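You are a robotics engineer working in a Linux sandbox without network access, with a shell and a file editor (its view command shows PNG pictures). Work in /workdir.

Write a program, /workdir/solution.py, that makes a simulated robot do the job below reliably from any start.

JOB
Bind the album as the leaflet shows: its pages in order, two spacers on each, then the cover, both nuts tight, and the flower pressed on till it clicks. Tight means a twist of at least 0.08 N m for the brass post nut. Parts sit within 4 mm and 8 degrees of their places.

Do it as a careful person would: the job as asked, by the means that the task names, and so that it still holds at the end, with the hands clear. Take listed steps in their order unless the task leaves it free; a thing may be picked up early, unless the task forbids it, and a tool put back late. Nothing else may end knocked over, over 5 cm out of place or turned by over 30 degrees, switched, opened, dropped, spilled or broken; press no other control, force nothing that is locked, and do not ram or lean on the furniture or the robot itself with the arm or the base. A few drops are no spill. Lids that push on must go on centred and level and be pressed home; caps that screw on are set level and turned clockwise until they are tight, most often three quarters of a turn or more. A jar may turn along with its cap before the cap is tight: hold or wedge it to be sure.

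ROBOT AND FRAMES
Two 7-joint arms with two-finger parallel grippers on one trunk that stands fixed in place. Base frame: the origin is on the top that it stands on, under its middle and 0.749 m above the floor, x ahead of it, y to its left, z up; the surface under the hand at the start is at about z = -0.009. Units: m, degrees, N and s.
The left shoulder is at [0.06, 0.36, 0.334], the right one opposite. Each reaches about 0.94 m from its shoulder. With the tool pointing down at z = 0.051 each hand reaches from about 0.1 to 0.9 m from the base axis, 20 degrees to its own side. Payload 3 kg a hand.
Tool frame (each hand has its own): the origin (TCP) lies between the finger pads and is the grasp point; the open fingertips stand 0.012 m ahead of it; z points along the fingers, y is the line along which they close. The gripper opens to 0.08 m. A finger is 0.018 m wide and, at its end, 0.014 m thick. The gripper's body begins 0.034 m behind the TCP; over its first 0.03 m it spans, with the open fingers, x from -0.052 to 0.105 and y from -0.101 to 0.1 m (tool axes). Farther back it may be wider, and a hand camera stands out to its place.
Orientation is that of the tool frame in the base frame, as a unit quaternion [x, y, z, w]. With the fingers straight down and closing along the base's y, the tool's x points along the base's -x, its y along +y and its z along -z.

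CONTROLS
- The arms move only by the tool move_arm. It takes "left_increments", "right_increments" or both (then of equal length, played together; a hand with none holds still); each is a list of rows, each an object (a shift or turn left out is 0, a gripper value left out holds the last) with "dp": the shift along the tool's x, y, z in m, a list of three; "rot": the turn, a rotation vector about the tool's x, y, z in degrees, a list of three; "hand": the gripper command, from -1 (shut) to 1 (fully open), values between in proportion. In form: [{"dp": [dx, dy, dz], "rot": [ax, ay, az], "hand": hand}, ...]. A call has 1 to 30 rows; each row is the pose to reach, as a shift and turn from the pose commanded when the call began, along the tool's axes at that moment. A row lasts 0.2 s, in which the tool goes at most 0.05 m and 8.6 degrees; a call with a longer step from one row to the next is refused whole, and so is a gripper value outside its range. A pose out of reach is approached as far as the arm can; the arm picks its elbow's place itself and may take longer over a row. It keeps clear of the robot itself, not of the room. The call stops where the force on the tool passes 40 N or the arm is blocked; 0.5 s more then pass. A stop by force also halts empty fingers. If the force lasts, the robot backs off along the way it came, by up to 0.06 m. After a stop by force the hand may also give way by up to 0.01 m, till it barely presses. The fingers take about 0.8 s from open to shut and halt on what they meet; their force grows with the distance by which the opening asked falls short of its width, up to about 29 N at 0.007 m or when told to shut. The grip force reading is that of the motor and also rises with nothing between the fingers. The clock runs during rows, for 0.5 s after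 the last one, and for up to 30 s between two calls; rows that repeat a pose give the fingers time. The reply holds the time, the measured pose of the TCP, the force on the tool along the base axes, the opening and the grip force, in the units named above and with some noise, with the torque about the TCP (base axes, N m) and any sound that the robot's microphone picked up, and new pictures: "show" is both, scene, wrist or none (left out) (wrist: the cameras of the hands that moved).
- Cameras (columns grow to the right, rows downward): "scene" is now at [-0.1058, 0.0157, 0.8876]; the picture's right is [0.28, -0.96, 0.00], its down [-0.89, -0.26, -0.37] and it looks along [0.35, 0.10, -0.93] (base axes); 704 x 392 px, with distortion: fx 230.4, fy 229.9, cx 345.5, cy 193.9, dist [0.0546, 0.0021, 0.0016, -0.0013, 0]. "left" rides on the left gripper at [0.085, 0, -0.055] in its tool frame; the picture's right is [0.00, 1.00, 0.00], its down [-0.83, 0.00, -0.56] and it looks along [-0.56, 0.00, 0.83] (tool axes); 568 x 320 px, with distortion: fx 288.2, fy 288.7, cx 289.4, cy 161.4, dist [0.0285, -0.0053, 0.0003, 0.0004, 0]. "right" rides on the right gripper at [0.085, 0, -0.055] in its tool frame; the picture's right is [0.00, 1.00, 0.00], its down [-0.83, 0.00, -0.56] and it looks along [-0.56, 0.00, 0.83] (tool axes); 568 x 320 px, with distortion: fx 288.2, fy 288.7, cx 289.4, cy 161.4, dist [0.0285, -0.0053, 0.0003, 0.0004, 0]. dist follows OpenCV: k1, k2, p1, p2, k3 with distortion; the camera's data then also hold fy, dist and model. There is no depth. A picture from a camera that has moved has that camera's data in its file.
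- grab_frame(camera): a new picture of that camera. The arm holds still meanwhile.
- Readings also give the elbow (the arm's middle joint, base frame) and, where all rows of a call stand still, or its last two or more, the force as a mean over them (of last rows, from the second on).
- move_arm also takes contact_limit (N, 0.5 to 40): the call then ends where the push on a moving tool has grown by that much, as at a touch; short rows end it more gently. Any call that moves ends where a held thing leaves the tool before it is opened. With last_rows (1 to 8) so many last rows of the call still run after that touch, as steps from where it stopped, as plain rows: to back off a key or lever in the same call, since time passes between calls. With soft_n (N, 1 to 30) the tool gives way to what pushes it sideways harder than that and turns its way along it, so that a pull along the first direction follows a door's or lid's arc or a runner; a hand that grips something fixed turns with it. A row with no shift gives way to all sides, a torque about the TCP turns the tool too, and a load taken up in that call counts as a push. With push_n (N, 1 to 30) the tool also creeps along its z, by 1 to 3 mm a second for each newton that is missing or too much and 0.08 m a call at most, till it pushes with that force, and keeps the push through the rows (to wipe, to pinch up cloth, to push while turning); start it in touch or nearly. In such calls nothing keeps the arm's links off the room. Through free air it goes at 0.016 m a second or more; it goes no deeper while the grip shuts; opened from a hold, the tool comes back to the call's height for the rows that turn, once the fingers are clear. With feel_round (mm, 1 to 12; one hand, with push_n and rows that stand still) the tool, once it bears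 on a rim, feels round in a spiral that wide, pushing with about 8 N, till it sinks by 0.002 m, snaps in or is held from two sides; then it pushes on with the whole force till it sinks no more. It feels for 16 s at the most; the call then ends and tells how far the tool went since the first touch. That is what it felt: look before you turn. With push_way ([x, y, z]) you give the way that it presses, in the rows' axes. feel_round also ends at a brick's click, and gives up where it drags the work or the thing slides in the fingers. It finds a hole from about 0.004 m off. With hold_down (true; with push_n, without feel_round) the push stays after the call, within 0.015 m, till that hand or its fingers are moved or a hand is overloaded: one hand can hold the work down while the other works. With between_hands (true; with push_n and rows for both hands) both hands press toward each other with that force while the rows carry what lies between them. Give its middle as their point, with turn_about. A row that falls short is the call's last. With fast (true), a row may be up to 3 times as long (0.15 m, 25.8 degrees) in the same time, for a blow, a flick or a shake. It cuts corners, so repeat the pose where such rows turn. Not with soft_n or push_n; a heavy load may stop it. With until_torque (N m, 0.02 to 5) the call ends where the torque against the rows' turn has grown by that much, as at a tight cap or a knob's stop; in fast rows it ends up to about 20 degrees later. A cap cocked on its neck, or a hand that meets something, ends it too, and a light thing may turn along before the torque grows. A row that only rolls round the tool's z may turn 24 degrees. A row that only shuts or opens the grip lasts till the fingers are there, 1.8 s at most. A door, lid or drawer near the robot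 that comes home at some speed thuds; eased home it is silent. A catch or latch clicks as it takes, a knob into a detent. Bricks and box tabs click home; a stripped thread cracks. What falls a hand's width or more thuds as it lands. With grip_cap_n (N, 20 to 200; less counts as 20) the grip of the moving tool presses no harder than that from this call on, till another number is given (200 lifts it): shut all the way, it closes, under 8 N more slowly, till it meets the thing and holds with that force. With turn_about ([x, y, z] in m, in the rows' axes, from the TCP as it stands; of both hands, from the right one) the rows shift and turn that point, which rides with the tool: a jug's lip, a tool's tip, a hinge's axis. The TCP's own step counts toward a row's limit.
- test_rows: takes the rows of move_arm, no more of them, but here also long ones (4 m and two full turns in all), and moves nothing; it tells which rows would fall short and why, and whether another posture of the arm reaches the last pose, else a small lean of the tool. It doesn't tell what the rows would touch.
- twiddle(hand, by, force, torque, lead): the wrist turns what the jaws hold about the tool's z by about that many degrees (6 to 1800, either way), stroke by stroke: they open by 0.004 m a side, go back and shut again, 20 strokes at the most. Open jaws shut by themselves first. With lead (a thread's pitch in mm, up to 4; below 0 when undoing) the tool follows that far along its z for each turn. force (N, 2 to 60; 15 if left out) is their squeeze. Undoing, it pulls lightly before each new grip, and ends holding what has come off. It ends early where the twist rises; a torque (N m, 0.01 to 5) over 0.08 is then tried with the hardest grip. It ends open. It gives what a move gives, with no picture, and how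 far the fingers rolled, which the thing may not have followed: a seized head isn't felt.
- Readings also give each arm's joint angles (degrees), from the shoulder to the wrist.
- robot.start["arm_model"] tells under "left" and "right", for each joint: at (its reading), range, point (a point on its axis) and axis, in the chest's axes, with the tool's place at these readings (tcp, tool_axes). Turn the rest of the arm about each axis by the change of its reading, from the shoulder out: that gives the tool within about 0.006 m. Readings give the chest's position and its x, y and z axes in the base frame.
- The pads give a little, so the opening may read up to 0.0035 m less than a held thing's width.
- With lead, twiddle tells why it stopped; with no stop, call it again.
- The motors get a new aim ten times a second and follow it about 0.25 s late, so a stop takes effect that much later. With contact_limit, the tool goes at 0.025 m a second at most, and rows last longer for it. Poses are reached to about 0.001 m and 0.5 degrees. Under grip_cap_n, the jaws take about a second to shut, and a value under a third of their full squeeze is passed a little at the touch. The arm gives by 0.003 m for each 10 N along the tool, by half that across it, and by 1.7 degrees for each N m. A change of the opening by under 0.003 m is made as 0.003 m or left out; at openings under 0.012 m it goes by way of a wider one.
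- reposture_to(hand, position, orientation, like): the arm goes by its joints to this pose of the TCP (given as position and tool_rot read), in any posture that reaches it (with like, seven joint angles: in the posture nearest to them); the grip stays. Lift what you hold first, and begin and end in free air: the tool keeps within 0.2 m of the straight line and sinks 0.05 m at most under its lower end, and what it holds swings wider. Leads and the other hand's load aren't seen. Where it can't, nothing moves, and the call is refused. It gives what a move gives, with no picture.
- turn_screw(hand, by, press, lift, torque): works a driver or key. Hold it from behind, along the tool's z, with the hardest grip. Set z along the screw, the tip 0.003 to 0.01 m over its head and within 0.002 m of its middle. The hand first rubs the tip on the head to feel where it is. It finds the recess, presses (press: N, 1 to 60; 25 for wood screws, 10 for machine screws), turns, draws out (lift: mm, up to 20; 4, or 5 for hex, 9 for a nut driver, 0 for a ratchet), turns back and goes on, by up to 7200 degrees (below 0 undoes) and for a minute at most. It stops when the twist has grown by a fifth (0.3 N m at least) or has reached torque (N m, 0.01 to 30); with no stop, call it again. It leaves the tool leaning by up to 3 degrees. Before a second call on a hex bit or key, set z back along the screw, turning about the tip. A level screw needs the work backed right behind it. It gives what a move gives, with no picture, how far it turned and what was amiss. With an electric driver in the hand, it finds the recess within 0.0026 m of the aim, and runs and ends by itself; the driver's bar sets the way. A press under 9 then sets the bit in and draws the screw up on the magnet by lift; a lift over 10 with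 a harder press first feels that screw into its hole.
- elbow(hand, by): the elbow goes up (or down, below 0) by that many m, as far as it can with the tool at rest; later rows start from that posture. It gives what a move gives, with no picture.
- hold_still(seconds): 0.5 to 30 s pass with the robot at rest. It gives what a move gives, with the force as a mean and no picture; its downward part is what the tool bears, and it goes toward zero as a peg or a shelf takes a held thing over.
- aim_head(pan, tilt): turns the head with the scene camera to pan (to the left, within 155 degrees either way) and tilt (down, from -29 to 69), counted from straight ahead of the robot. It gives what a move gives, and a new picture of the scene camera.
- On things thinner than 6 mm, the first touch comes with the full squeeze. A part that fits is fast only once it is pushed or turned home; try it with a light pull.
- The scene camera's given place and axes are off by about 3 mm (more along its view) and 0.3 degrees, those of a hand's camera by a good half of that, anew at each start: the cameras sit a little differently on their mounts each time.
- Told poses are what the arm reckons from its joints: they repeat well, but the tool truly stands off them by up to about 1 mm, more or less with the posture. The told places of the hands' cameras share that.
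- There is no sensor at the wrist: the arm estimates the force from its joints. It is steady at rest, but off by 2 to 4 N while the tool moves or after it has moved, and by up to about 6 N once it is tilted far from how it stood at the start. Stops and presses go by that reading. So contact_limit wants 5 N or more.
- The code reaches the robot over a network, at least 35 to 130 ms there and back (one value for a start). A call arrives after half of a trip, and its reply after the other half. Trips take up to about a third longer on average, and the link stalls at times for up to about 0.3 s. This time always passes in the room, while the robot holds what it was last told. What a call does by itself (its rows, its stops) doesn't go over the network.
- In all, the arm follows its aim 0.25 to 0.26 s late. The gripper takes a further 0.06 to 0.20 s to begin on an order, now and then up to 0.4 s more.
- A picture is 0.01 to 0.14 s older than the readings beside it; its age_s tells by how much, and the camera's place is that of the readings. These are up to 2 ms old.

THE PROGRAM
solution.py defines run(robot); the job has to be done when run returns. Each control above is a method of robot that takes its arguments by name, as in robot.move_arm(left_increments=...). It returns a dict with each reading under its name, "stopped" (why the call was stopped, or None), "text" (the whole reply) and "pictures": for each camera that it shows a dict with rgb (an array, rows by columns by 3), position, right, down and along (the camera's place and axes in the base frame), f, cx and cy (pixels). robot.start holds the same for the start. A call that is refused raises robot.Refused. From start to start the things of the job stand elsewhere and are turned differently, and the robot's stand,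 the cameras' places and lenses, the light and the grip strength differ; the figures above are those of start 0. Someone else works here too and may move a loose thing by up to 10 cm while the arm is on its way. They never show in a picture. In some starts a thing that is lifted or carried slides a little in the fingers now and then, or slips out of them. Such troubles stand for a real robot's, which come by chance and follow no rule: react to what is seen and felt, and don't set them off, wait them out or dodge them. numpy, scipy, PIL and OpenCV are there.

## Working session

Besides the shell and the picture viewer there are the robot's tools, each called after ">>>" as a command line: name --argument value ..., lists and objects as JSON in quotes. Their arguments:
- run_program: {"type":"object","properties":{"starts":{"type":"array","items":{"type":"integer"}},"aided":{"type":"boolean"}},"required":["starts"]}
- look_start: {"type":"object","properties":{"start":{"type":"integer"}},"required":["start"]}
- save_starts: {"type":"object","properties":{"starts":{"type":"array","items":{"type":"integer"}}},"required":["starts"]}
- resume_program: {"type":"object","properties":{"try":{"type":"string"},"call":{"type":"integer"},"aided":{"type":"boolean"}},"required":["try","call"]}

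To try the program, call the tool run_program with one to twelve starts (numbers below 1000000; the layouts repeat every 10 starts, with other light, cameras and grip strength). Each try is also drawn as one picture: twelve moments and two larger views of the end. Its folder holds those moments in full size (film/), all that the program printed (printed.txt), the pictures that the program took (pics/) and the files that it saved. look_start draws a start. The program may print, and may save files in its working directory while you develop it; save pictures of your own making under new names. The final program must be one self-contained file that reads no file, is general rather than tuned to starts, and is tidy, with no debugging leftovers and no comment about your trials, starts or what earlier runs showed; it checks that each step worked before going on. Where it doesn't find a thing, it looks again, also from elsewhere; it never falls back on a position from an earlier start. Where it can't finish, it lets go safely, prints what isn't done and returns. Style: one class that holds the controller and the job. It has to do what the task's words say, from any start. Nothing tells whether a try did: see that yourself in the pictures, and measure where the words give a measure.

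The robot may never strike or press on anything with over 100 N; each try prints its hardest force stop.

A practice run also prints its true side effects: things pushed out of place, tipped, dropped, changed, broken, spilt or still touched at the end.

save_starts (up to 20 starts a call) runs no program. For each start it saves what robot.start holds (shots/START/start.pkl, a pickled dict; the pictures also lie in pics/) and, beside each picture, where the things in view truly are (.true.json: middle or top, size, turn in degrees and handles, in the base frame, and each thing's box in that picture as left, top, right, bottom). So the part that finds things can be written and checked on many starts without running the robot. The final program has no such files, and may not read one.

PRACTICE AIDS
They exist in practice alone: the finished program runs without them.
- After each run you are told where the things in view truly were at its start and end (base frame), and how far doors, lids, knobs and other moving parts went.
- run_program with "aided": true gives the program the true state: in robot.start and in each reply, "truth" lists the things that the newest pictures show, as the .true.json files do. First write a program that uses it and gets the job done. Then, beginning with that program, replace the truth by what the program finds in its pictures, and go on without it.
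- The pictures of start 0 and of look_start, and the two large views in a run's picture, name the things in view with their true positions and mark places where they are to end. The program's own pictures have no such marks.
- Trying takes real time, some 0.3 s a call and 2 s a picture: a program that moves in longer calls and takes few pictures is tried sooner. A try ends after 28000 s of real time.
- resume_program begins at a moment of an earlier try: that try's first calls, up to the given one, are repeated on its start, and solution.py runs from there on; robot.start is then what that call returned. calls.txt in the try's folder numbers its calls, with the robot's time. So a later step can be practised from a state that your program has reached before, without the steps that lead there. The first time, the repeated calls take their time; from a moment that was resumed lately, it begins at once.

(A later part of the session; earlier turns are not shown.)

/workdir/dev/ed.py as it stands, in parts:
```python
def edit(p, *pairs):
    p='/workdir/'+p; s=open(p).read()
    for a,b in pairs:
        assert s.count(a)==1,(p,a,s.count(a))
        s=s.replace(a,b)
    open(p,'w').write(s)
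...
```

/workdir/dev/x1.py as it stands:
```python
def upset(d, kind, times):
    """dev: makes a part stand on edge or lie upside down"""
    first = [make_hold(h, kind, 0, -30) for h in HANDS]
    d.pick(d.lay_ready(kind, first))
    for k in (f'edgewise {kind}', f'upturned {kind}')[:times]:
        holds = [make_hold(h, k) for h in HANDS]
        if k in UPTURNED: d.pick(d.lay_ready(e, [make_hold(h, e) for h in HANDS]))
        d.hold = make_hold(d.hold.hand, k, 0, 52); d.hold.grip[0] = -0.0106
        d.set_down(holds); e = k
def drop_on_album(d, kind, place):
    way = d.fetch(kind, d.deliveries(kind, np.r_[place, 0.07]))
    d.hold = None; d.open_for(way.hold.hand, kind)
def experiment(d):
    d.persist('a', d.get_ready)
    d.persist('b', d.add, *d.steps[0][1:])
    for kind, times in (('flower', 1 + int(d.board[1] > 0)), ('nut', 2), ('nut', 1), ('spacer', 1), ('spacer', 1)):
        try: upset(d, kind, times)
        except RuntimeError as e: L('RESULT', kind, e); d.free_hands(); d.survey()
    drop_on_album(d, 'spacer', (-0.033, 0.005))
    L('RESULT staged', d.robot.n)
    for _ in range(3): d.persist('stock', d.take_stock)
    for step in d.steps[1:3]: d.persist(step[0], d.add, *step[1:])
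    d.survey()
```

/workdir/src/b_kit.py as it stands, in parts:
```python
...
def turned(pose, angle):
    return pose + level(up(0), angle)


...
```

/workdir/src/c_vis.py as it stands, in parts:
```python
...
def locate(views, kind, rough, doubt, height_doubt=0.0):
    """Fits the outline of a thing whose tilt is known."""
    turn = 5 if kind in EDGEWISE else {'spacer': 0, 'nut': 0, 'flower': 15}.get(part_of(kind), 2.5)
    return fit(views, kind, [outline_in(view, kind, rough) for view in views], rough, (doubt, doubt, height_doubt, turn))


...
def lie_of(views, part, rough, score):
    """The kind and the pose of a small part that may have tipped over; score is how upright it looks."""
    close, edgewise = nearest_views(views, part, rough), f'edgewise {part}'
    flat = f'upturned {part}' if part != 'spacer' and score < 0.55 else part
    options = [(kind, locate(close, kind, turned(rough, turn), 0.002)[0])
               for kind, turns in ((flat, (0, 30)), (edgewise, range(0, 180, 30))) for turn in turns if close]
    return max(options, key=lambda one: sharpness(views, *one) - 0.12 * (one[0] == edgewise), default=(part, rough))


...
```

```bash
cd /workdir; sed -n 301,769p src/f_job.py
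```

```text
    def keep(self, views, found, least):
        """Lists as many of the sighted things as are missing: those that the views agree on best."""
        sheets = [solid for thing in self.things for solid in blocks_of(thing.kind, thing.pose)]
        things = [thing for thing in found if self.missing(thing.kind)]
        for thing in things:
            thing.kind, thing.pose, thing.score = self.appraise(views, thing.kind, thing.pose)
            thing.score -= 0.06 * sum(length((thing.pose - miss)[:2]) < 0.01 for miss in self.misses)
            if on(thing.pose, underside(thing.kind))[:, 2].max() < self.table + 0.006:
                thing.pose = level(np.r_[thing.pose[:2], self.table], thing.pose[3])
        for thing in sorted(things, key=lambda thing: 0.1 * (distance_to(sheets, thing.pose[:3]) < 0.002) - thing.score):
            loose = thing.kind in SHEETS or length((on(self.board, HOLES) - thing.pose[:3])[:, :2]).min() > 0.008
            if loose and thing.score > least and self.missing(thing.kind):
                self.things.append(thing)

    def appraise(self, views, part, rough):
        """The kind, pose and score of a sighting. A part that seems tipped over counts as far as it is new there."""
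        upright, score = agreement(views, part, rough)
        kind, pose = lie_of(views, part, rough, score) if self.first_look and part in SMALL_PARTS else (part, rough)
        if kind == part:
            return part, upright, score
        pose, score = agreement(views, kind, pose)
        news = sharpness(views, kind, pose)
        if all(length((place - pose)[:2]) > 0.015 for place in self.first_look.places):
            news -= max(0, sharpness(self.first_look.views, kind, pose))
        return kind, pose, score * min(0.98, news / (0.85 if part == 'spacer' else 0.55))

    def list_sheets(self, views):
        """Looks for the sheets on the table, and for those that aren't there on top of other things."""
        for height in (0, 0.025, 0.05, 0.07):
            kinds = [kind for kind in SHEETS if self.missing(kind)]
            found = merged(one for view in views if kinds for one in find_sheets(view, kinds, self.table + height))
            self.keep(views, [thing for thing in found if thing.kind != 'cover' or self.done
                              or length((thing.pose - self.board)[:2]) > 0.03], 0.6)

    def list_small_parts(self, views):
        """Looks for the small parts on the table and, after the first look, on the jig and the album too."""
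        album = self.album(self.pile)

        def on_table(point):
            return (point[0] > -0.1 and 0 < distance_to(FEET, point) < 0.68
                    and distance_to(self.room + album, point + up(0.004)) > 0.001)

        def on_album(point):
            return distance_to(album, point) < 0.002

        levels = [(0, on_table)]
        if self.first_look:
            levels += [(BOARD_FACE, on_album), (JIG[2], on_album), (self.pile - HANDLE_HEIGHT, on_album)]
        found = [one for height, possible in levels for view in views
                 for one in find_small_parts(view, self.table + height, possible, bool(self.first_look))]
        self.keep(views, merged(one for one in found if one[2] > 0.7), 0.7)

    def find_workplace(self, views):
        """Finds the table's height, the board in its jig and the leaflet, and sets the bounds of the work."""
        pages = merged(one for view in views for one in find_sheets(view, PAGES, self.table))
        if not pages:
            raise RuntimeError('no page is in view')
        self.table = np.median([fit(views, page.kind, outline_of(page.kind), page.pose,
                                    (0.005, 0.005, 0.008, 1))[0][2] for page in pages])
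        teal = merged(one for view in views
                      for one in find_sheets(view, ['board'], self.table + BOARD_FACE - SIZE['board'][2]))
        covers = [one[1] for view in views for one in find_sheets(view, ['cover'], self.table) if one[2] > 0.6]
        boards = [thing.pose for thing in teal if all(length((thing.pose - cover)[:2]) > 0.05 for cover in covers)]
        if not boards:
            raise RuntimeError('the back board is not in view')
        board = level(np.r_[boards[0][:2], self.table], wrap(boards[0][3] + 90, 180) - 90)
        self.command('aim_head', pan=0, tilt=66)
        leaflet = find_leaflet(make_view(self.reading['pictures']['scene']), views, board)
        self.board, self.room = board, MAST + surroundings(board, leaflet)

    def confirm(self, views, kind, listed, doubt):
        """Where exactly a thing lies that should be near this pose; the last of the views is the closest."""
        pose = listed
        if pose[2] > self.table + 0.002:
            tilt = 2 * (kind in SHEETS)
            spread = (doubt, doubt, 0.001 * (kind in SHEETS or len(views) > 1), tilt, tilt, tilt)
            pose, _ = fit(views, kind, [outline_in(view, kind, pose) for view in views], pose, spread)
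        pose, steps = locate(views[-1:], kind, pose, doubt)
        if np.isnan(steps).mean() > 0.65:
            return listed
        if support(steps, 0.1) < 0.65 or length((pose - listed)[:2]) > 7 * doubt:
            self.misses.append(listed)
            raise RuntimeError(f'the {kind} is no longer where it was')
        return pose

    def find_seated(self, delivery, rise):
        """The pose of a part that sits in its place, or at most this much higher; None if none does."""
        hand, kind, seat = delivery.hold.hand, delivery.hold.kind, delivery.pose
        self.go_to(delivery)
        if kind == 'spacer':  # it hides the page's colour, which shows between the posts
            view, between = self.look(hand), shifted(self.board, HOLES.mean(0) + up(seat[2] - self.table))
            return seat if length(ring_tone(view, seat, 0.006) - ring_tone(view, between, 0.006)) > 0.7 else None
        pose, steps = locate(self.look_twice(hand), kind, raised(seat, rise / 2), 0.0015, 0.001 + rise / 3)
        off = pose - seat
        return pose if support(steps, 0.15) > 0.6 and length(off[:2]) < 0.006 and -0.004 < off[2] < 0.005 + rise else None

    def free_post_length(self):
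        return np.clip(POST_TOP - self.pile - 0.001, 0.005, 0.03)

    def measure_board(self, hand):
        """Takes the empty hand over the posts and sets the board's pose by them."""
        middle = HOLES.mean(0)
        above = on(self.board, middle + up(HOVER))
        found = np.vstack([postures(hand, above + rot_z(yaw) @ (0.035, 0, 0), tool_axes(yaw, lean))[:20]
                           for yaw in self.board[3] + np.array([0, 180]) for lean in (0, 10)])
        found = found[(self.spare_room(hand, found, self.solids()) > WIDE_BERTH).all(1)]
        self.park(OTHER[hand])
        self.travel(hand, found[awkwardness(found).argmin()])
        pose = find_pins(self.look_twice(hand), shifted(self.board, middle + up(POST_TOP)), HOLES - middle,
                         self.free_post_length())
        self.board = level(np.r_[on(pose, -middle)[:2], self.table], pose[3])

    def examine(self, view):
        """Measures how the thing sits in the fingers. Tells whether it sits well, and much as it did before."""
        hold = self.hold
        turn = tool_axes(0, hold.lean) @ view.tool_axes.T
        local = SimpleNamespace(**{**vars(view), 'position': turn @ (view.position - view.tcp), 'axes': view.axes @ turn.T})
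        spread = {'spacer': (0.0015, 0.0003), 'nut': (0.0015, 0.0003),
                  'flower': (0.001, 0.0003, 0, 8)}.get(hold.kind, (0.002, 0.001, 0.002, 2, 3, 1))
        outline = outline_of(hold.kind)
        grip, steps = fit([local], 'any' if hold.kind == 'flower' else hold.kind, outline, hold.grip, spread)
        slide, hold.grip = length((grip - hold.grip)[:3]), grip
        if hold.kind == 'nut' and abs(fit([local], 'nut', outline, grip, (0.001, 0, 0, 0, 5))[0][4]) > 8:
            return False
        return support(steps, 0.1) > 0.55 and (hold.kind in SHEETS or slide < 0.002)

    def check_hold(self, view):
        if not self.examine(view):
            raise RuntimeError(f'the {self.hold.kind} has slid in the fingers')

    # ------------------------------------------------------------------------ fetching things

    def note_table(self, height):
        self.touches.append(height)
        change = np.median(self.touches) - self.table
        self.table += change
        self.board = raised(self.board, change)
        for thing in self.things:
            thing.pose = raised(thing.pose, change)

    def pick(self, way):
        hold, pose = way.hold, way.pose
        hand, kind = hold.hand, hold.kind
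        self.go_to(way)
        self.things = [thing for thing in self.things if length((thing.pose - pose)[:2]) > 0]
        self.open_for(hand, kind)
        views = [self.look(hand)]
        pose = self.confirm(views, kind, pose, 0.003)
        self.glide(hand, *tool_for(hold, shifted(pose, up(0.03))))
        views.append(self.look(hand))
        if not self.grasp(hold, self.confirm(views, kind, pose, 0.001)):
            self.misses.append(pose)
            raise RuntimeError(f'the fingers did not get the {kind}')

    def grasp(self, hold, pose):
        """Feels down for what the thing lies on, shuts the fingers and rises. Tells whether they got it."""
        hand, kind, gap = hold.hand, hold.kind, self.gap(hold.hand)
        if self.reach(hold, shifted(pose, up(0.003)), step=0.004, contact_limit=TOUCH + 2):
            raise RuntimeError(f'the fingers met something above the {kind}')
        touched = self.reach(hold, shifted(pose, up(-0.008)), step=0.001, contact_limit=TOUCH)
        error = self.tool(hand)[0][2] - GIVE + TIP_ROOM - tool_for(hold, pose)[0][2]
        if touched and abs(pose[2] - self.table) < 0.002:
            self.note_table(pose[2] + error)
        pose = raised(pose, error)
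        self.reach(hold, pose)
        self.set_gap(hand, 0)
        if abs(self.gap(hand) - GRIPS[kind][0] + 0.0015) > 0.003:
            self.set_gap(hand, gap)
        else:
            self.hold = make_hold(hand, kind, hold.turn, hold.lean)
            self.hold.grip[2] += tool_for(hold, pose)[0][2] - self.tool(hand)[0][2]
            if hold.turn == hold.lean == 0 and kind == part_of(kind):
                self.examine(self.look(hand))
        self.rise(hand)
        return self.hold is not None

    def feel_for_spacer(self):
        """Feels for a missing spacer at the corners of the arms' base plates, which can hide so low a thing."""
        for corner in PLATE_CORNERS:
            if way := self.choose('spacer', [level(corner + up(self.table))]):
                self.go_to(way)
                self.set_gap(way.hold.hand, 0.045)
                self.glide(way.hold.hand, *tool_for(way.hold, raised(way.pose, 0.03)))
                if self.grasp(way.hold, way.pose):
                    return self.free_hands()

    def set_down(self, wanted):
        """Lays the held thing on a free place from which it can be taken with one of the wanted holds."""
        hold = self.hold
        yaws = (0,) if hold.kind in ROUND else range(0, 360, 30)
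        poses = np.array([(x, self.board[1] + y, self.table, yaw, 0, 0) for x in np.arange(0.1, 0.62, 0.025)
                          for y in np.arange(-0.45, 0.46, 0.025) for yaw in yaws])
        solids = self.room + FEET + [block(self.board, np.add(JIG, 0.06))]
        solids += [one for thing in self.things for one in blocks_of(thing.kind, thing.pose)]
        free = distance_to(solids, poses[:, None, :3] + underside(hold.kind) @ axes_of(poses).transpose(0, 2, 1)).min(1)
        reach = np.min([np.abs(length(poses[:, :2] - (MIRROR[one.hand] @ FOOT)[:2]) - 0.45) for one in wanted], 0)
        cost = (length(poses[:, :3] - self.tool(hold.hand)[0]) - 8 * np.minimum(free, 0.045)
                + 8 * np.maximum(reach - 0.1, 0))
        for rank, pose in enumerate(poses[free > 0.015][np.argsort(cost[free > 0.015])]):
            ways = [way for way in self.ways_to_take(hold.kind, pose, [hold]) if way.cost < 2.5 + rank / 200]
            if ways and any(way.cost < 1.5 + rank / 200 for way in self.ways_to_take(hold.kind, pose, wanted)):
                break
        else:
            raise RuntimeError(f'there is no free place for the {hold.kind}')
        way = min(ways, key=self.effort)
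        self.go_to(way)
        self.carry(raised(way.pose, 0.03))
        self.carry(raised(way.pose, 0.003), step=0.004, contact_limit=TOUCH + 2)
        self.carry(raised(way.pose, -0.003), step=0.001, contact_limit=TOUCH)
        self.let_go()
        self.things.append(SimpleNamespace(kind=hold.kind, pose=way.pose, score=1.0))

    def effort(self, way):
        hand = way.hold.hand
        return way.cost + np.abs(way.joints - self.joints(hand)).max() / 300 + self.setbacks * self.dice.random()

    def choose(self, kind, poses, wanted=()):
        """The best way to take one of these things, if any: with a wanted hold, unless another is much easier."""
        options = [(self.effort(way), way) for pose in poses for way in self.ways_to_take(kind, pose, wanted)]
        turns = (0,) if kind in ROUND else range(0, 360, GRIPS[kind][1])
        for lean in LEANS:
            weak_grip = (lean == max(LEANS)) * (2 if kind in SHEETS else 0.1)
            detour = 2.5 + abs(lean) / 40 + weak_grip
            if all(effort > detour for effort, _ in options):
                holds = [make_hold(hand, kind, turn, lean) for hand in HANDS for turn in turns]
                options += [(self.effort(way) + detour, way) for pose in poses
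                            for way in self.ways_to_take(kind, pose, holds)]
        return min(options, key=lambda option: option[0])[1] if options else None

    def clear_album(self):
        """Moves aside the parts that the growing album would put out of reach."""
        for thing in [one for one in self.things if one.score > SURE and length((one.pose - self.board)[:2]) < 0.2]:
            pile, self.pile = self.pile, FULL_PILE
            hemmed_in = not self.choose(thing.kind, [thing.pose])
            self.pile = pile
            if hemmed_in and (way := self.choose(thing.kind, [thing.pose])):
                self.pick(way)
                self.set_down([make_hold(hand, thing.kind) for hand in HANDS])

    def deliveries(self, kind, place):
        """For each hand that can, its best way to put a part in its place; the best of them first."""
        seats = [turned(shifted(self.board, place), turn) for turn in SEAT_TURNS[kind]]
        ways = sorted((way for hand in HANDS for seat in seats if (way := self.way_to(make_hold(hand, kind), seat))),
                      key=lambda way: way.cost)
        if not ways:
            raise RuntimeError('no arm reaches its place')
        return ways[:1] + [way for way in ways if way.hold.hand != ways[0].hold.hand and way.cost < ways[0].cost + 1.5][:1]

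    def sure_poses(self, kind):
        return [thing.pose for thing in self.things if thing.kind == kind and thing.score > SURE]

    def candidates(self, kind):
        """Groups of poses of things of a kind, in the order to take them.

        First come those on sheets, then those beside the growing album, and unsure ones last."""
        sure = self.sure_poses(kind)
        sheets = [block(thing.pose, SIZE[thing.kind]) for thing in self.things if thing.kind in SHEETS]
        return ([pose for pose in sure if distance_to(sheets + self.album(self.pile), pose[:3]) < 0.002],
                [pose for pose in sure if distance_to(self.album(self.pile), pose[:3]) < 0.06], sure,
                [thing.pose for thing in self.things if thing.kind == kind])

    def lay_ready(self, kind, wanted):
        """The way to take a thing of this kind with one of the wanted holds; it is laid elsewhere first if need be."""
        for _ in range(3):
            way = next(filter(None, (self.choose(kind, poses, wanted) for poses in self.candidates(kind))), None)
            if not way:
                raise RuntimeError(f'no {kind} is within reach')
            if any(way.hold is hold for hold in wanted):
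                return way
            self.pick(way)
            self.set_down(wanted)
        raise RuntimeError(f'the {kind} can not be held as it must be')

    def tip_over(self, kind):
        """Gives a dropped part a quarter turn: from upside down onto its edge, and from there onto a face."""
        def holds(one):
            leans = TIPPING_LEANS[:1] if one in UPTURNED else (0, -15)
            turns = (0, 180) if one == 'edgewise spacer' else (0,)
            return [make_hold(hand, one, turn, lean) for hand in HANDS for turn in turns for lean in leans]

        result = f'edgewise {part_of(kind)}' if kind in UPTURNED else part_of(kind)
        self.pick(self.lay_ready(kind, holds(kind)))
        self.hold = make_hold(self.hold.hand, result, 0, TIPPING_LEANS[1])
        self.hold.grip[0] = tool_axes(0, TIPPING_LEANS[1])[0, 2] * (FINGERTIP + TIP_ROOM)
        self.set_down(holds(result))
        if result in EDGEWISE:
            self.tip_over(result)

    def take_stock(self):
        """Lists the loose parts, sets upright those that have tipped over and clears the album's sides."""
        for _ in range(3):
            self.survey()
            tipped = [kind for kind in EDGEWISE + UPTURNED for thing in self.things if thing.kind == kind]
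            if not tipped:
                break
            self.tip_over(tipped[0])
        self.clear_album()

    def fetch(self, kind, deliveries):
        """Gets a thing of this kind into a hand and brings it over its place; returns the delivery that was used."""
        way = self.lay_ready(kind, [delivery.hold for delivery in deliveries])
        if kind in SHEETS:
            self.measure_board(way.hold.hand)
        self.pick(way)
        self.brought = True
        delivery = next(one for one in deliveries if one.hold is way.hold)
        self.go_to(delivery)
        return delivery

    # ------------------------------------------------------------------------ binding

    def aim_at(self, delivery, place):
        """The pose at which the held part just meets the tips of the posts or the stud that it goes on."""
        hand, kind = self.hold.hand, self.hold.kind
        if kind in SHEETS:
            self.check_hold(self.look(hand))
            return raised(self.board, POST_TOP)
        views = self.look_twice(hand)
        self.check_hold(views[-1])
        top, free = (COVER_FACE + STUD_HEIGHT, STUD_HEIGHT) if kind == 'flower' else (POST_TOP, self.free_post_length())
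        tip = find_pins(views, shifted(self.board, np.r_[place[:2], top]), [up(0)], free)
        return level(np.r_[tip[:2], self.table + top], delivery.pose[3])

    def set_on(self, aim):
        """Lowers the held part gently at a pose, until it bears on something or is well below it."""
        for height in (0.012, 0.007, 0.003):  # each step corrects the last
            self.carry(raised(aim, height), step=0.008)
        self.carry(raised(aim, -0.0065), step=0.001, contact_limit=TOUCH)

    def depth_below(self, aim):
        """How far below a pose the holes of the held part have got."""
        hold = self.hold
        self.check_hold(self.look(hold.hand))
        position, axes = self.tool(hold.hand)
        hole = on(hold.grip, HOLES.mean(0) * (hold.kind in SHEETS))
        return aim[2] - (position + axes @ tool_axes(0).T @ hole)[2]

    def thread(self, delivery, place):
        """Lowers the held sheet or spacer over the posts and lets it go."""
        hold, top = self.hold, self.aim_at(delivery, place)
        for miss in SEARCH:
            self.set_on(shifted(top, miss))
            if self.depth_below(top) > 0.004:
                break
            self.glide(hold.hand, self.tool(hold.hand)[0] + up(0.012))
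        else:
            raise RuntimeError('it does not go over the post')
        lowest = max(tool_for(hold, shifted(self.board, place))[0][2], top[2] - (0.038 if hold.kind in SHEETS else PALM - 0.003))
        self.glide(hold.hand, np.r_[self.tool(hold.hand)[0][:2], lowest], step=0.004, contact_limit=2 * TOUCH)
        self.let_go()

    def turn_nut(self, hand, angle):
        """Turns a nut clockwise and lets go of it. Tells whether it has come tight."""
        stopped = self.command('twiddle', hand=hand, by=angle, lead=THREAD_PITCH, torque=TIGHT)
        self.open_for(hand, 'nut')
        return 'twist' in (stopped or '')

    def start_nut(self, delivery, place):
        """Sets the held nut on its post and gives it a first turn."""
        self.set_on(self.aim_at(delivery, place))
        hand, self.hold = self.hold.hand, None
        self.turn_nut(hand, 300)
        self.rise(hand)

    def tighten_nut(self, delivery, pose):
        """Takes the started nut anew, in its very middle, and turns it until it is tight."""
        hand = delivery.hold.hand
        self.open_for(hand, 'nut')
        position, axes = tool_for(delivery.hold, raised(pose, TIP_ROOM))
        self.glide(hand, position + up(0.015), axes)
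        self.glide(hand, position, axes, step=0.004, contact_limit=TOUCH + 2)
        if not any(self.turn_nut(hand, 1800) for _ in range(4)):
            raise RuntimeError('it does not come tight')
        self.rise(hand)
        if self.find_seated(delivery, 0) is None:
            raise RuntimeError('it is not down on the cover')

    def set_flower(self, delivery, place):
        """Sets the held flower on the stud, which is looked for anew after a miss, since the cover has some play."""
        hand, self.clicked = self.hold.hand, False
        for miss in SEARCH[:7]:
            aim = shifted(self.aim_at(delivery, place), miss * 0.7)
            self.set_on(aim)
            if self.clicked or self.depth_below(aim) > 0.002:
                return self.let_go()
            self.rise(hand)
        raise RuntimeError('it does not go on the stud')

    def press_flower(self, delivery, pose):
        """Presses the flower home with the shut fingers, unless it has clicked already."""
        hand = delivery.hold.hand
        if not self.clicked:
            self.set_gap(hand, 0)
            top = pose[:3] + up(SIZE['flower'][2] + FINGERTIP)
            self.glide(hand, top + up(0.004), step=0.008)
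            self.glide(hand, top - up(0.02), step=0.0008, contact_limit=PRESS + self.setbacks)
            self.rise(hand)
        if not self.clicked:
            raise RuntimeError('it has not clicked')

    def add(self, kind, place):
        """Puts a part in its place, sees that it is there and makes it fast."""
        put, fasten = {'nut': (self.start_nut, self.tighten_nut),
                       'flower': (self.set_flower, self.press_flower)}.get(kind, (self.thread, None))
        rise = POST_TOP - COVER_FACE if kind == 'nut' else 0
        delivery = self.deliveries(kind, place)[0]
        pose = self.find_seated(delivery, rise) if self.in_doubt and self.brought else None
        if pose is None:
            self.brought = False
            if self.in_doubt:
                self.take_stock()
            if kind == 'spacer' and self.setbacks % 3 == 2 and not self.choose(kind, self.sure_poses(kind)):
                self.feel_for_spacer()
            delivery = self.fetch(kind, self.deliveries(kind, place))
            delivery.pose = turned(shifted(self.board, place), delivery.pose[3] - self.board[3])
            put(delivery, place)
            pose = self.find_seated(delivery, rise)
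            if pose is None:
                raise RuntimeError('it is not in its place')
        if fasten:
            fasten(delivery, pose)
        if kind in SHEETS:
            self.pile += SIZE[kind][2] + HANDLE_HEIGHT
        self.done += 1

    def free_hands(self):
        """Lifts both hands clear of the work and lays down what is held."""
        for hand in HANDS:
            self.rise(hand)
        if self.hold:
            self.set_down([make_hold(hand, self.hold.kind) for hand in HANDS])

    def get_ready(self):
        if not self.mount_errors:
            self.unfold()
        self.take_stock()

    def withdraw(self):
        for hand in HANDS:
            self.park(hand)

    def persist(self, name, action, *arguments):
        """Tries an action, each time with free hands, and tells whether it worked."""
        self.in_doubt = self.brought = False
        for self.setbacks in range(TRIES):
            try:
                self.free_hands()
                action(*arguments)
                return True
            except (RuntimeError, self.robot.Refused) as trouble:
                print(f'Trouble with {name}: {trouble}')
                self.in_doubt |= self.hold is None
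        return False

    def bind(self):
        if self.persist('the first look', self.get_ready):
            for name, kind, place in self.steps:
                if not self.persist(name, self.add, kind, place):
                    break
        if not self.persist('clearing the hands', self.withdraw) and self.hold:
            hand = self.hold.hand
            self.glide(hand, self.tool(hand)[0] - up(HOVER), step=0.004, contact_limit=TOUCH)
            self.let_go()
        left = [name for name, _, _ in self.steps[self.done:]]
        print('Not done: ' + ', '.join(left) if left else 'The album is bound.')


def run(robot):
    AlbumBinder(robot).bind()
```

```bash
cd /workdir; cat dev/wrap.py; cat lg; cat pp; cat dev/ed.py; ls runs | tail -20
```

```text
# ======================= dev only
import time as _time, traceback as _tb, pickle as _pk, builtins as _bi
_log = open('log.txt', 'w')
np.set_printoptions(suppress=True, linewidth=220, precision=4, legacy='1.25')
def L(*a): _bi.print(*a, file=_log, flush=True)
def print(*a): L('PRINT', *a); _bi.print(*[str(x)[:80] for x in a])
def mm(p): return np.r_[np.asarray(p[:3]) * 1000, p[3:]].round(2)
_fit, _judge = fit, judge
_verbose = [False]
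def fit(views, kind, outline, pose, spread):
    p, s = _fit(views, kind, outline, pose, spread)
    if _verbose[0]: L('   fit', kind, mm(p), 'd', mm(p - pose), 'sup %.2f/%.2f vis %.2f med %.2f' % (support(s, .1), support(s, .4), np.isfinite(s).mean(), np.nanmedian(s) if np.isfinite(s).any() else 0))
    return p, s
def judge(*a, **k):
    r = _judge(*a, **k)
    if _verbose[0]: L('   judge', a[1], '%.2f' % r[1])
    return r
class Spy:
    def __init__(s, robot): s.r = robot; s.n = 0; s.start = robot.start; s.Refused = robot.Refused
    def __getattr__(s, name):
        def call(**k):
            s.n += 1
            h = k.get('hand') or k.get('camera') or ('left' if 'left_increments' in k else 'right')
            try: r = getattr(s.r, name)(**k)
            except s.Refused as e: L(f'  #{s.n} REFUSED', name, h, np.round(k.get('like', [])), np.round(k.get('position', []), 3), e); raise
            if name in ('grab_frame', 'test_rows'): L(f'  #{s.n}', name, h); return r
            ex = {a: b for a, b in k.items() if a not in ('hand', 'position', 'orientation', 'like') and 'increments' not in a}
            rows = k.get(h + '_increments')
            if rows: ex['n'] = len(rows); ex.update({a: (np.array(b) * (1000 if a == 'dp' else 1)).round(1).tolist() for a, b in rows[-1].items()})
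            other = [l for l in r['text'].split('\n') if not l.startswith(('stops so far', 'time', 'left_', 'right_', 'chest', 'head', 'left joints', 'right joints'))]
            L(f'  #{s.n}', name, h, ex, 't', r['time'], (np.array(r[h + '_position']) * 1000).round(1), 'F', r[h + '_force'], 'T', r[h + '_wrist_torque'][2], 'gap', r[h + '_finger_gap'], 'q', np.round(r[h + '_joint angles']).astype(int), ('TEXT ' + ' | '.join(other)) if other else '', ('STOP ' + r['stopped']) if r['stopped'] else '')
            return r
        return call
class Dev(AlbumBinder):
    def survey(s):
        _verbose[0] = False; L('SURVEY begins'); s.t0 = _time.process_time(); AlbumBinder.survey(s)
        _verbose[0] = True
        L('SURVEY cpu %.1f' % (_time.process_time() - s.t0), 'table', s.table, 'board', mm(s.board), {h: mm(e) for h, e in s.mount_errors.items()})
        for t in s.things: L('    thing', t.kind, mm(t.pose), '%.2f' % t.score)
    def save(s):
        _pk.dump({k: v for k, v in vars(s).items() if k not in ('robot', 'reading', 'first_look')}, open(f'state_{s.robot.n}.pkl', 'wb'))
def _trace(name):
    f = getattr(Dev, name)
    def g(s, *a, **k):
        def show(x):
            if hasattr(x, 'joints'): return f'{x.hold.hand} {x.hold.kind} turn {x.hold.turn} lean {x.hold.lean} {mm(x.pose)} cost {x.cost:.2f}'
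            return mm(x) if isinstance(x, np.ndarray) else x if isinstance(x, (str, float, int)) else ''
        L(name.upper(), *[show(x) for x in a], f'[call {s.robot.n} t {s.reading["time"]} cpu {_time.process_time():.0f}]')
        if name == 'add': s.save()
        r = f(s, *a, **k)
        if isinstance(r, (float, bool, np.bool_)) or name == 'find_seated' and r is None: L('  ', name, '->', r)
        return r
    setattr(Dev, name, g)
for _n in dir(Dev):
    if _n in ('add', 'pick', 'set_down', 'set_on', 'find_seated', 'examine', 'measure_board', 'let_go', 'tighten_nut', 'press_flower', 'tip_over', 'depth_below', 'feel_for_spacer'): _trace(_n)
def run(robot):
    d = Dev(Spy(robot))
    try:
        if 'experiment' in globals(): _verbose[0] = True; experiment(d)
        else: d.bind()
    except Exception: L(_tb.format_exc()); _bi.print(_tb.format_exc()[-300:])
    L('END', d.reading['time'], _time.process_time())
#!/bin/bash
# lg run fromcall tocall
awk -v a=$2 -v b=$3 '/^  #/{n=substr($1,2)+0} n>=a&&n<=b' /workdir/runs/${1/_/_start}/log.txt | sed "s/'//g; s/move_arm //; s/contact_limit/cl/; s/reposture_to/rep/; s/TEXT stopped.*STOP/STOP/; s/, rot: \[-\?0\.[0-9], -\?0\.[0-9], -\?0\.[0-9]\]//; s/  */ /g; s/(.... \?. \?hand): //" | cut -c1-${W:-200}
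#!/usr/bin/env python3
# pp run n1 n2 ... : grid of the program's pictures -> v/a.png
import sys,glob,cv2,numpy as np,os
sys.path.insert(0,'/workdir/dev'); from u import grid,picpath
ims=[]; run=None
for a in sys.argv[1:]:
    if '_' in a: run=a; continue
    f=picpath(run,int(a))
    im=cv2.imread(f); im=(255*(im/255.)**.8).astype(np.uint8); cv2.putText(im,f'{run} {a}',(4,16),0,.55,(255,255,255),2); ims.append(im)
cols=int(os.environ.get('C',min(3,len(ims)))); grid(ims,cols,'a',float(os.environ.get('S',0.75)))
def edit(p, *pairs):
    p='/workdir/'+p; s=open(p).read()
    for a,b in pairs:
        assert s.count(a)==1,(p,a,s.count(a))
        s=s.replace(a,b)
    open(p,'w').write(s)
def between(p, a, b, new):
    p='/workdir/'+p; s=open(p).read(); i=s.index(a); j=s.index(b,i) if b else len(s)
    open(p,'w').write(s[:i]+new+s[j:])
019_start34
019_start36
019_start46
020_start34
020_start46
021_start34
022_start50
022_start51
022_start52
022_start53
022_start54
022_start55
022_start56
022_start57
022_start58
022_start59
022_start64
022_start66
023_start56
023_start57
```

```bash
cd /workdir; python - <<'E'
import sys; sys.path.insert(0,'dev')
from ed import *
edit('src/c_vis.py',("""    options = [(kind, locate(close, kind, turned(rough, turn), 0.002)[0])
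               for kind, turns in ((flat, (0, 30)), (edgewise, range(0, 180, 30))) for turn in turns if close]""",
"""    options = [(kind, locate(close, kind, turned(rough, turn), 0.002, 0.002)[0])
               for kind, turns in ((flat, [0]), (edgewise, range(0, 180, 30))) for turn in turns if close]"""))
E
./mk.sh dev dev/x1.py
```

```text
1585 solution.py
```

>>> run_program --starts '[50,51,53,58]' --aided true

```text
start 50: the program ran to its end; ended at 1243 s after 666 calls; force stops 0; side effects: none; picture: runs/024_start50/film.png
truly, at the start (base frame, m): pink album page middle [0.278, 0.577, 0.002], turned 65.0 degrees; yellow album page middle [0.06, 0.2, 0.002], turned -101.0 degrees; green album page middle [0.327, -0.25, 0.002], turned -69.0 degrees; blue album page middle [0.045, 0.534, 0.002], turned -39.0 degrees; brown spacer middle [0.541, -0.113, 0.001], turned 91.0 degrees; orange album page middle [0.331, 0.295, 0.002], turned 100.0 degrees; brown spacer middle [0.202, -0.288, 0.001], turned 111.0 degrees; teal front cover middle [0.367, -0.029, 0.002], turned 85.0 degrees; brass post nut middle [0.225, -0.165, 0.002], turned 142.0 degrees; brass post nut middle [0.224, -0.049, 0.002], turned -3.0 degrees; white flower middle [0.246, 0.01, 0.001], turned 154.0 degrees; album leaflet middle [0.516, 0.221, 0.129], turned -82.0 degrees; teal back board middle [0.255, 0.134, 0.034], turned -84.0 degrees
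truly, at the end (base frame, m): pink album page middle [0.255, 0.134, 0.011], turned -83.0 degrees; brown spacer middle [0.221, 0.38, 0.001], turned -139.0 degrees; yellow album page middle [0.06, 0.2, 0.002], turned -101.0 degrees; green album page middle [0.327, -0.25, 0.002], turned -69.0 degrees; blue album page middle [0.045, 0.534, 0.002], turned -39.0 degrees; orange album page middle [0.331, 0.295, 0.002], turned 100.0 degrees; teal front cover middle [0.367, -0.029, 0.002], turned 85.0 degrees; brass post nut middle [0.185, -0.167, 0.002], turned 81.0 degrees; brass post nut middle [0.205, -0.097, 0.002], turned 143.0 degrees; white flower middle [0.149, -0.163, 0.009], turned -62.0 degrees; white glazed frame middle [0.333, -0.574, 0.003], turned -83.0 degrees; teal shadow case middle [0.361, -0.83, 0.027], turned -84.0 degrees
Trouble with the far spacer on the pink page: the spacer is no longer where it w

start 51: the program ran to its end; ended at 2488 s after 1294 calls; force stops 0; side effects: none; picture: runs/024_start51/film.png
truly, at the start (base frame, m): pink album page middle [0.557, 0.224, -0.002], turned 154.0 degrees; yellow album page middle [0.369, 0.123, -0.002], turned -73.0 degrees; green album page middle [0.463, -0.444, -0.002], turned 105.0 degrees; brown spacer middle [0.446, -0.11, -0.003], turned 9.0 degrees; brown spacer middle [0.493, -0.331, -0.003], turned -4.0 degrees; blue album page middle [0.282, 0.328, -0.002], turned -62.0 degrees; brown spacer middle [0.368, -0.482, -0.003], turned -176.0 degrees; orange album page middle [0.2, -0.021, -0.002], turned -2.0 degrees; brown spacer middle [0.37, -0.162, -0.003], turned -33.0 degrees; teal front cover middle [0.371, -0.266, -0.002], turned -116.0 degrees; brass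 post nut middle [0.242, -0.31, -0.002], turned 106.0 degrees; brass post nut middle [0.165, -0.1, -0.002], turned -136.0 degrees; white flower middle [0.272, -0.464, -0.003], turned -106.0 degrees; album leaflet middle [0.582, -0.094, 0.125], turned -97.0 degrees; teal back board middle [0.343, -0.066, 0.03], turned -94.0 degrees; brass corner cap middle [0.385, -0.628, -0.002], turned -94.0 degrees
truly, at the end (base frame, m): pink album page middle [0.343, -0.067, 0.007], turned -95.0 degrees; yellow album page middle [0.369, 0.123, -0.002], turned -73.0 degrees; green album page middle [0.463, -0.444, -0.002], turned 105.0 degrees; blue album page middle [0.282, 0.328, -0.002], turned -62.0 degrees; orange album page middle [0.2, -0.021, -0.002], turned -2.0 degrees; teal front cover middle [0.371, -0.266, -0.002], turned -116.0 degrees; brass post nut middle [0.191, 0.08, -0.002], turned 178.0 degrees; brass post nut middle [0.167, 0.159, -0.002], turned -32.0 degrees; white flower middle [0.175, -0.176, -0.003], turned -112.0 degrees; yellow ink refill middle [0.163, 0.691, 0.023], turned -94.0 degrees; blue ink refill middle [0.159, 0.628, 0.023], turned -89.0 degrees; oak ink caddy middle [0.285, 0.684, 0.004], turned -94.0 degrees; pink ink refill middle [0.167, 0.755, 0.023], turned -99.0 degrees; brass corner cap middle [0.275, -0.621, -0.002], turned -94.0 degrees; blue dauber middle [0.102, 0.696, 0.019], turned -89.0 degrees; pink dauber middle [0.098, 0.632, 0.019], turned -99.0 degrees
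Trouble with a: the spacer is no longer where it was
Trouble with stock: no edgewise flower is within reach
Trouble with stock: the fingers met something above the edgewise flower
Trouble with stock: no edgewise flower is within reach
Trouble with stock: no edgewise flower is within reach
Trouble with stock: the edgewise flower is no longer where it was
Trouble with stock: the fingers met something above the spacer
Trouble with stock: the spacer is no longer where it was
Trouble with stock: no edgewise flower is within reach
Trouble with stock: no edgewise flower is within reach
Trouble with stock: the fingers met something above the edgewise flower
Trouble with stock: no edgewise flower is within reach
Trouble with stock: the spacer is no longer where it was
Trouble with stock: no edgewise flower is within reach
Trouble with stock: no edgewise flower is within reach
Trouble with stock: no edgewise flower is within reach
Trouble with the near spacer on the pink page: it is not in its place

start 53: the program ran to its end; ended at 1870 s after 993 calls; force stops 0; side effects: none; picture: runs/024_start53/film.png
truly, at the start (base frame, m): pink album page middle [0.495, 0.648, -0.004], turned 13.0 degrees; brown spacer middle [0.381, 0.362, -0.005], turned -61.0 degrees; brown spacer middle [0.148, 0.255, -0.005], turned 115.0 degrees; yellow album page middle [0.239, 0.438, -0.004], turned 19.0 degrees; brown spacer middle [0.233, 0.138, -0.005], turned 118.0 degrees; brown spacer middle [0.091, 0.117, -0.005], turned 53.0 degrees; green album page middle [0.401, -0.19, -0.004], turned 13.0 degrees; brown spacer middle [0.199, 0.313, -0.005], turned 134.0 degrees; brown spacer middle [0.259, -0.106, -0.005], turned -160.0 degrees; blue album page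 middle [0.303, 0.666, -0.004], turned 18.0 degrees; brown spacer middle [0.193, 0.248, -0.005], turned -106.0 degrees; brown spacer middle [0.294, -0.13, -0.005], turned 29.0 degrees; orange album page middle [0.445, 0.448, -0.004], turned -93.0 degrees; brown spacer middle [0.227, -0.062, -0.005], turned 66.0 degrees; brown spacer middle [0.438, 0.163, -0.005], turned -104.0 degrees; teal front cover middle [0.354, 0.063, -0.003], turned 61.0 degrees
truly, at the end (base frame, m): 
Trouble with stock: no edgewise flower is within reach
Trouble with stock: the upturned flower is no longer where it was
Trouble with stock: the upturned flower is no longer where it was
Trouble with stock: the upturned flower is no longer where it was
Trouble with stock: the upturned flower is no longer where it was
Trouble with stock: the upturned flower is no longer where it was
Trouble with stock: the upturned flower is no longer where it was
Trouble with stock: no edgewise flower is within reach

start 58: the program ran to its end; ended at 1531 s after 812 calls; force stops 0; side effects: none; picture: runs/024_start58/film.png
truly, at the start (base frame, m): pink album page middle [0.482, 0.176, -0.005], turned 55.0 degrees; yellow album page middle [0.072, -0.156, -0.005], turned 3.0 degrees; brown spacer middle [0.482, -0.16, -0.006], turned -119.0 degrees; green album page middle [0.383, -0.48, -0.005], turned 155.0 degrees; blue album page middle [0.259, 0.082, -0.005], turned 1.0 degrees; orange album page middle [0.279, 0.288, -0.005], turned 153.0 degrees; brown spacer middle [0.49, -0.209, -0.006], turned 86.0 degrees; teal front cover middle [0.36, -0.328, -0.004], turned -9.0 degrees; white flower middle [0.393, -0.624, -0.005], turned -59.0 degrees; album leaflet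 middle [0.615, -0.165, 0.123], turned -88.0 degrees; teal back board middle [0.342, -0.152, 0.028], turned -88.0 degrees
truly, at the end (base frame, m): pink album page middle [0.343, -0.152, 0.004], turned -88.0 degrees; yellow album page middle [0.072, -0.156, -0.005], turned 3.0 degrees; green album page middle [0.383, -0.48, -0.005], turned 155.0 degrees; blue album page middle [0.259, 0.082, -0.005], turned 1.0 degrees; orange album page middle [0.279, 0.288, -0.005], turned 153.0 degrees; teal front cover middle [0.36, -0.328, -0.004], turned -9.0 degrees; brass post nut middle [0.342, -0.605, -0.004], turned -122.0 degrees; brass post nut middle [0.544, -0.515, -0.004], turned -169.0 degrees; white flower middle [0.398, -0.594, 0.002], turned -2.0 degrees; ink caddy leaflet middle [0.417, 0.821, 0.123], turned -88.0 degrees; brass corner cap middle [0.277, -0.713, -0.004], turned -88.0 degrees; oak ink caddy middle [0.208, 0.589, 0.001], turned -88.0 degrees; brass corner cap middle [0.332, -0.711, -0.004], turned -88.0 degrees; pink ink refill middle [0.084, 0.648, 0.02], turned -93.0 degrees; yellow ink refill middle [0.087, 0.584, 0.02], turned -88.0 degrees; brass corner cap middle [0.387, -0.709, -0.004], turned -88.0 degrees
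Trouble with stock: the spacer slipped out of the fingers
Trouble with stock: no edgewise flower is within reach
Trouble with stock: no edgewise flower is within reach
Trouble with stock: no edgewise flower is within reach
Trouble with stock: the edgewise flower is no longer where it was
Trouble with stock: the edgewise flower is no longer where it was
Trouble with stock: the upturned flower is no longer where it was
Trouble with stock: the upturned flower is no longer where it was
```

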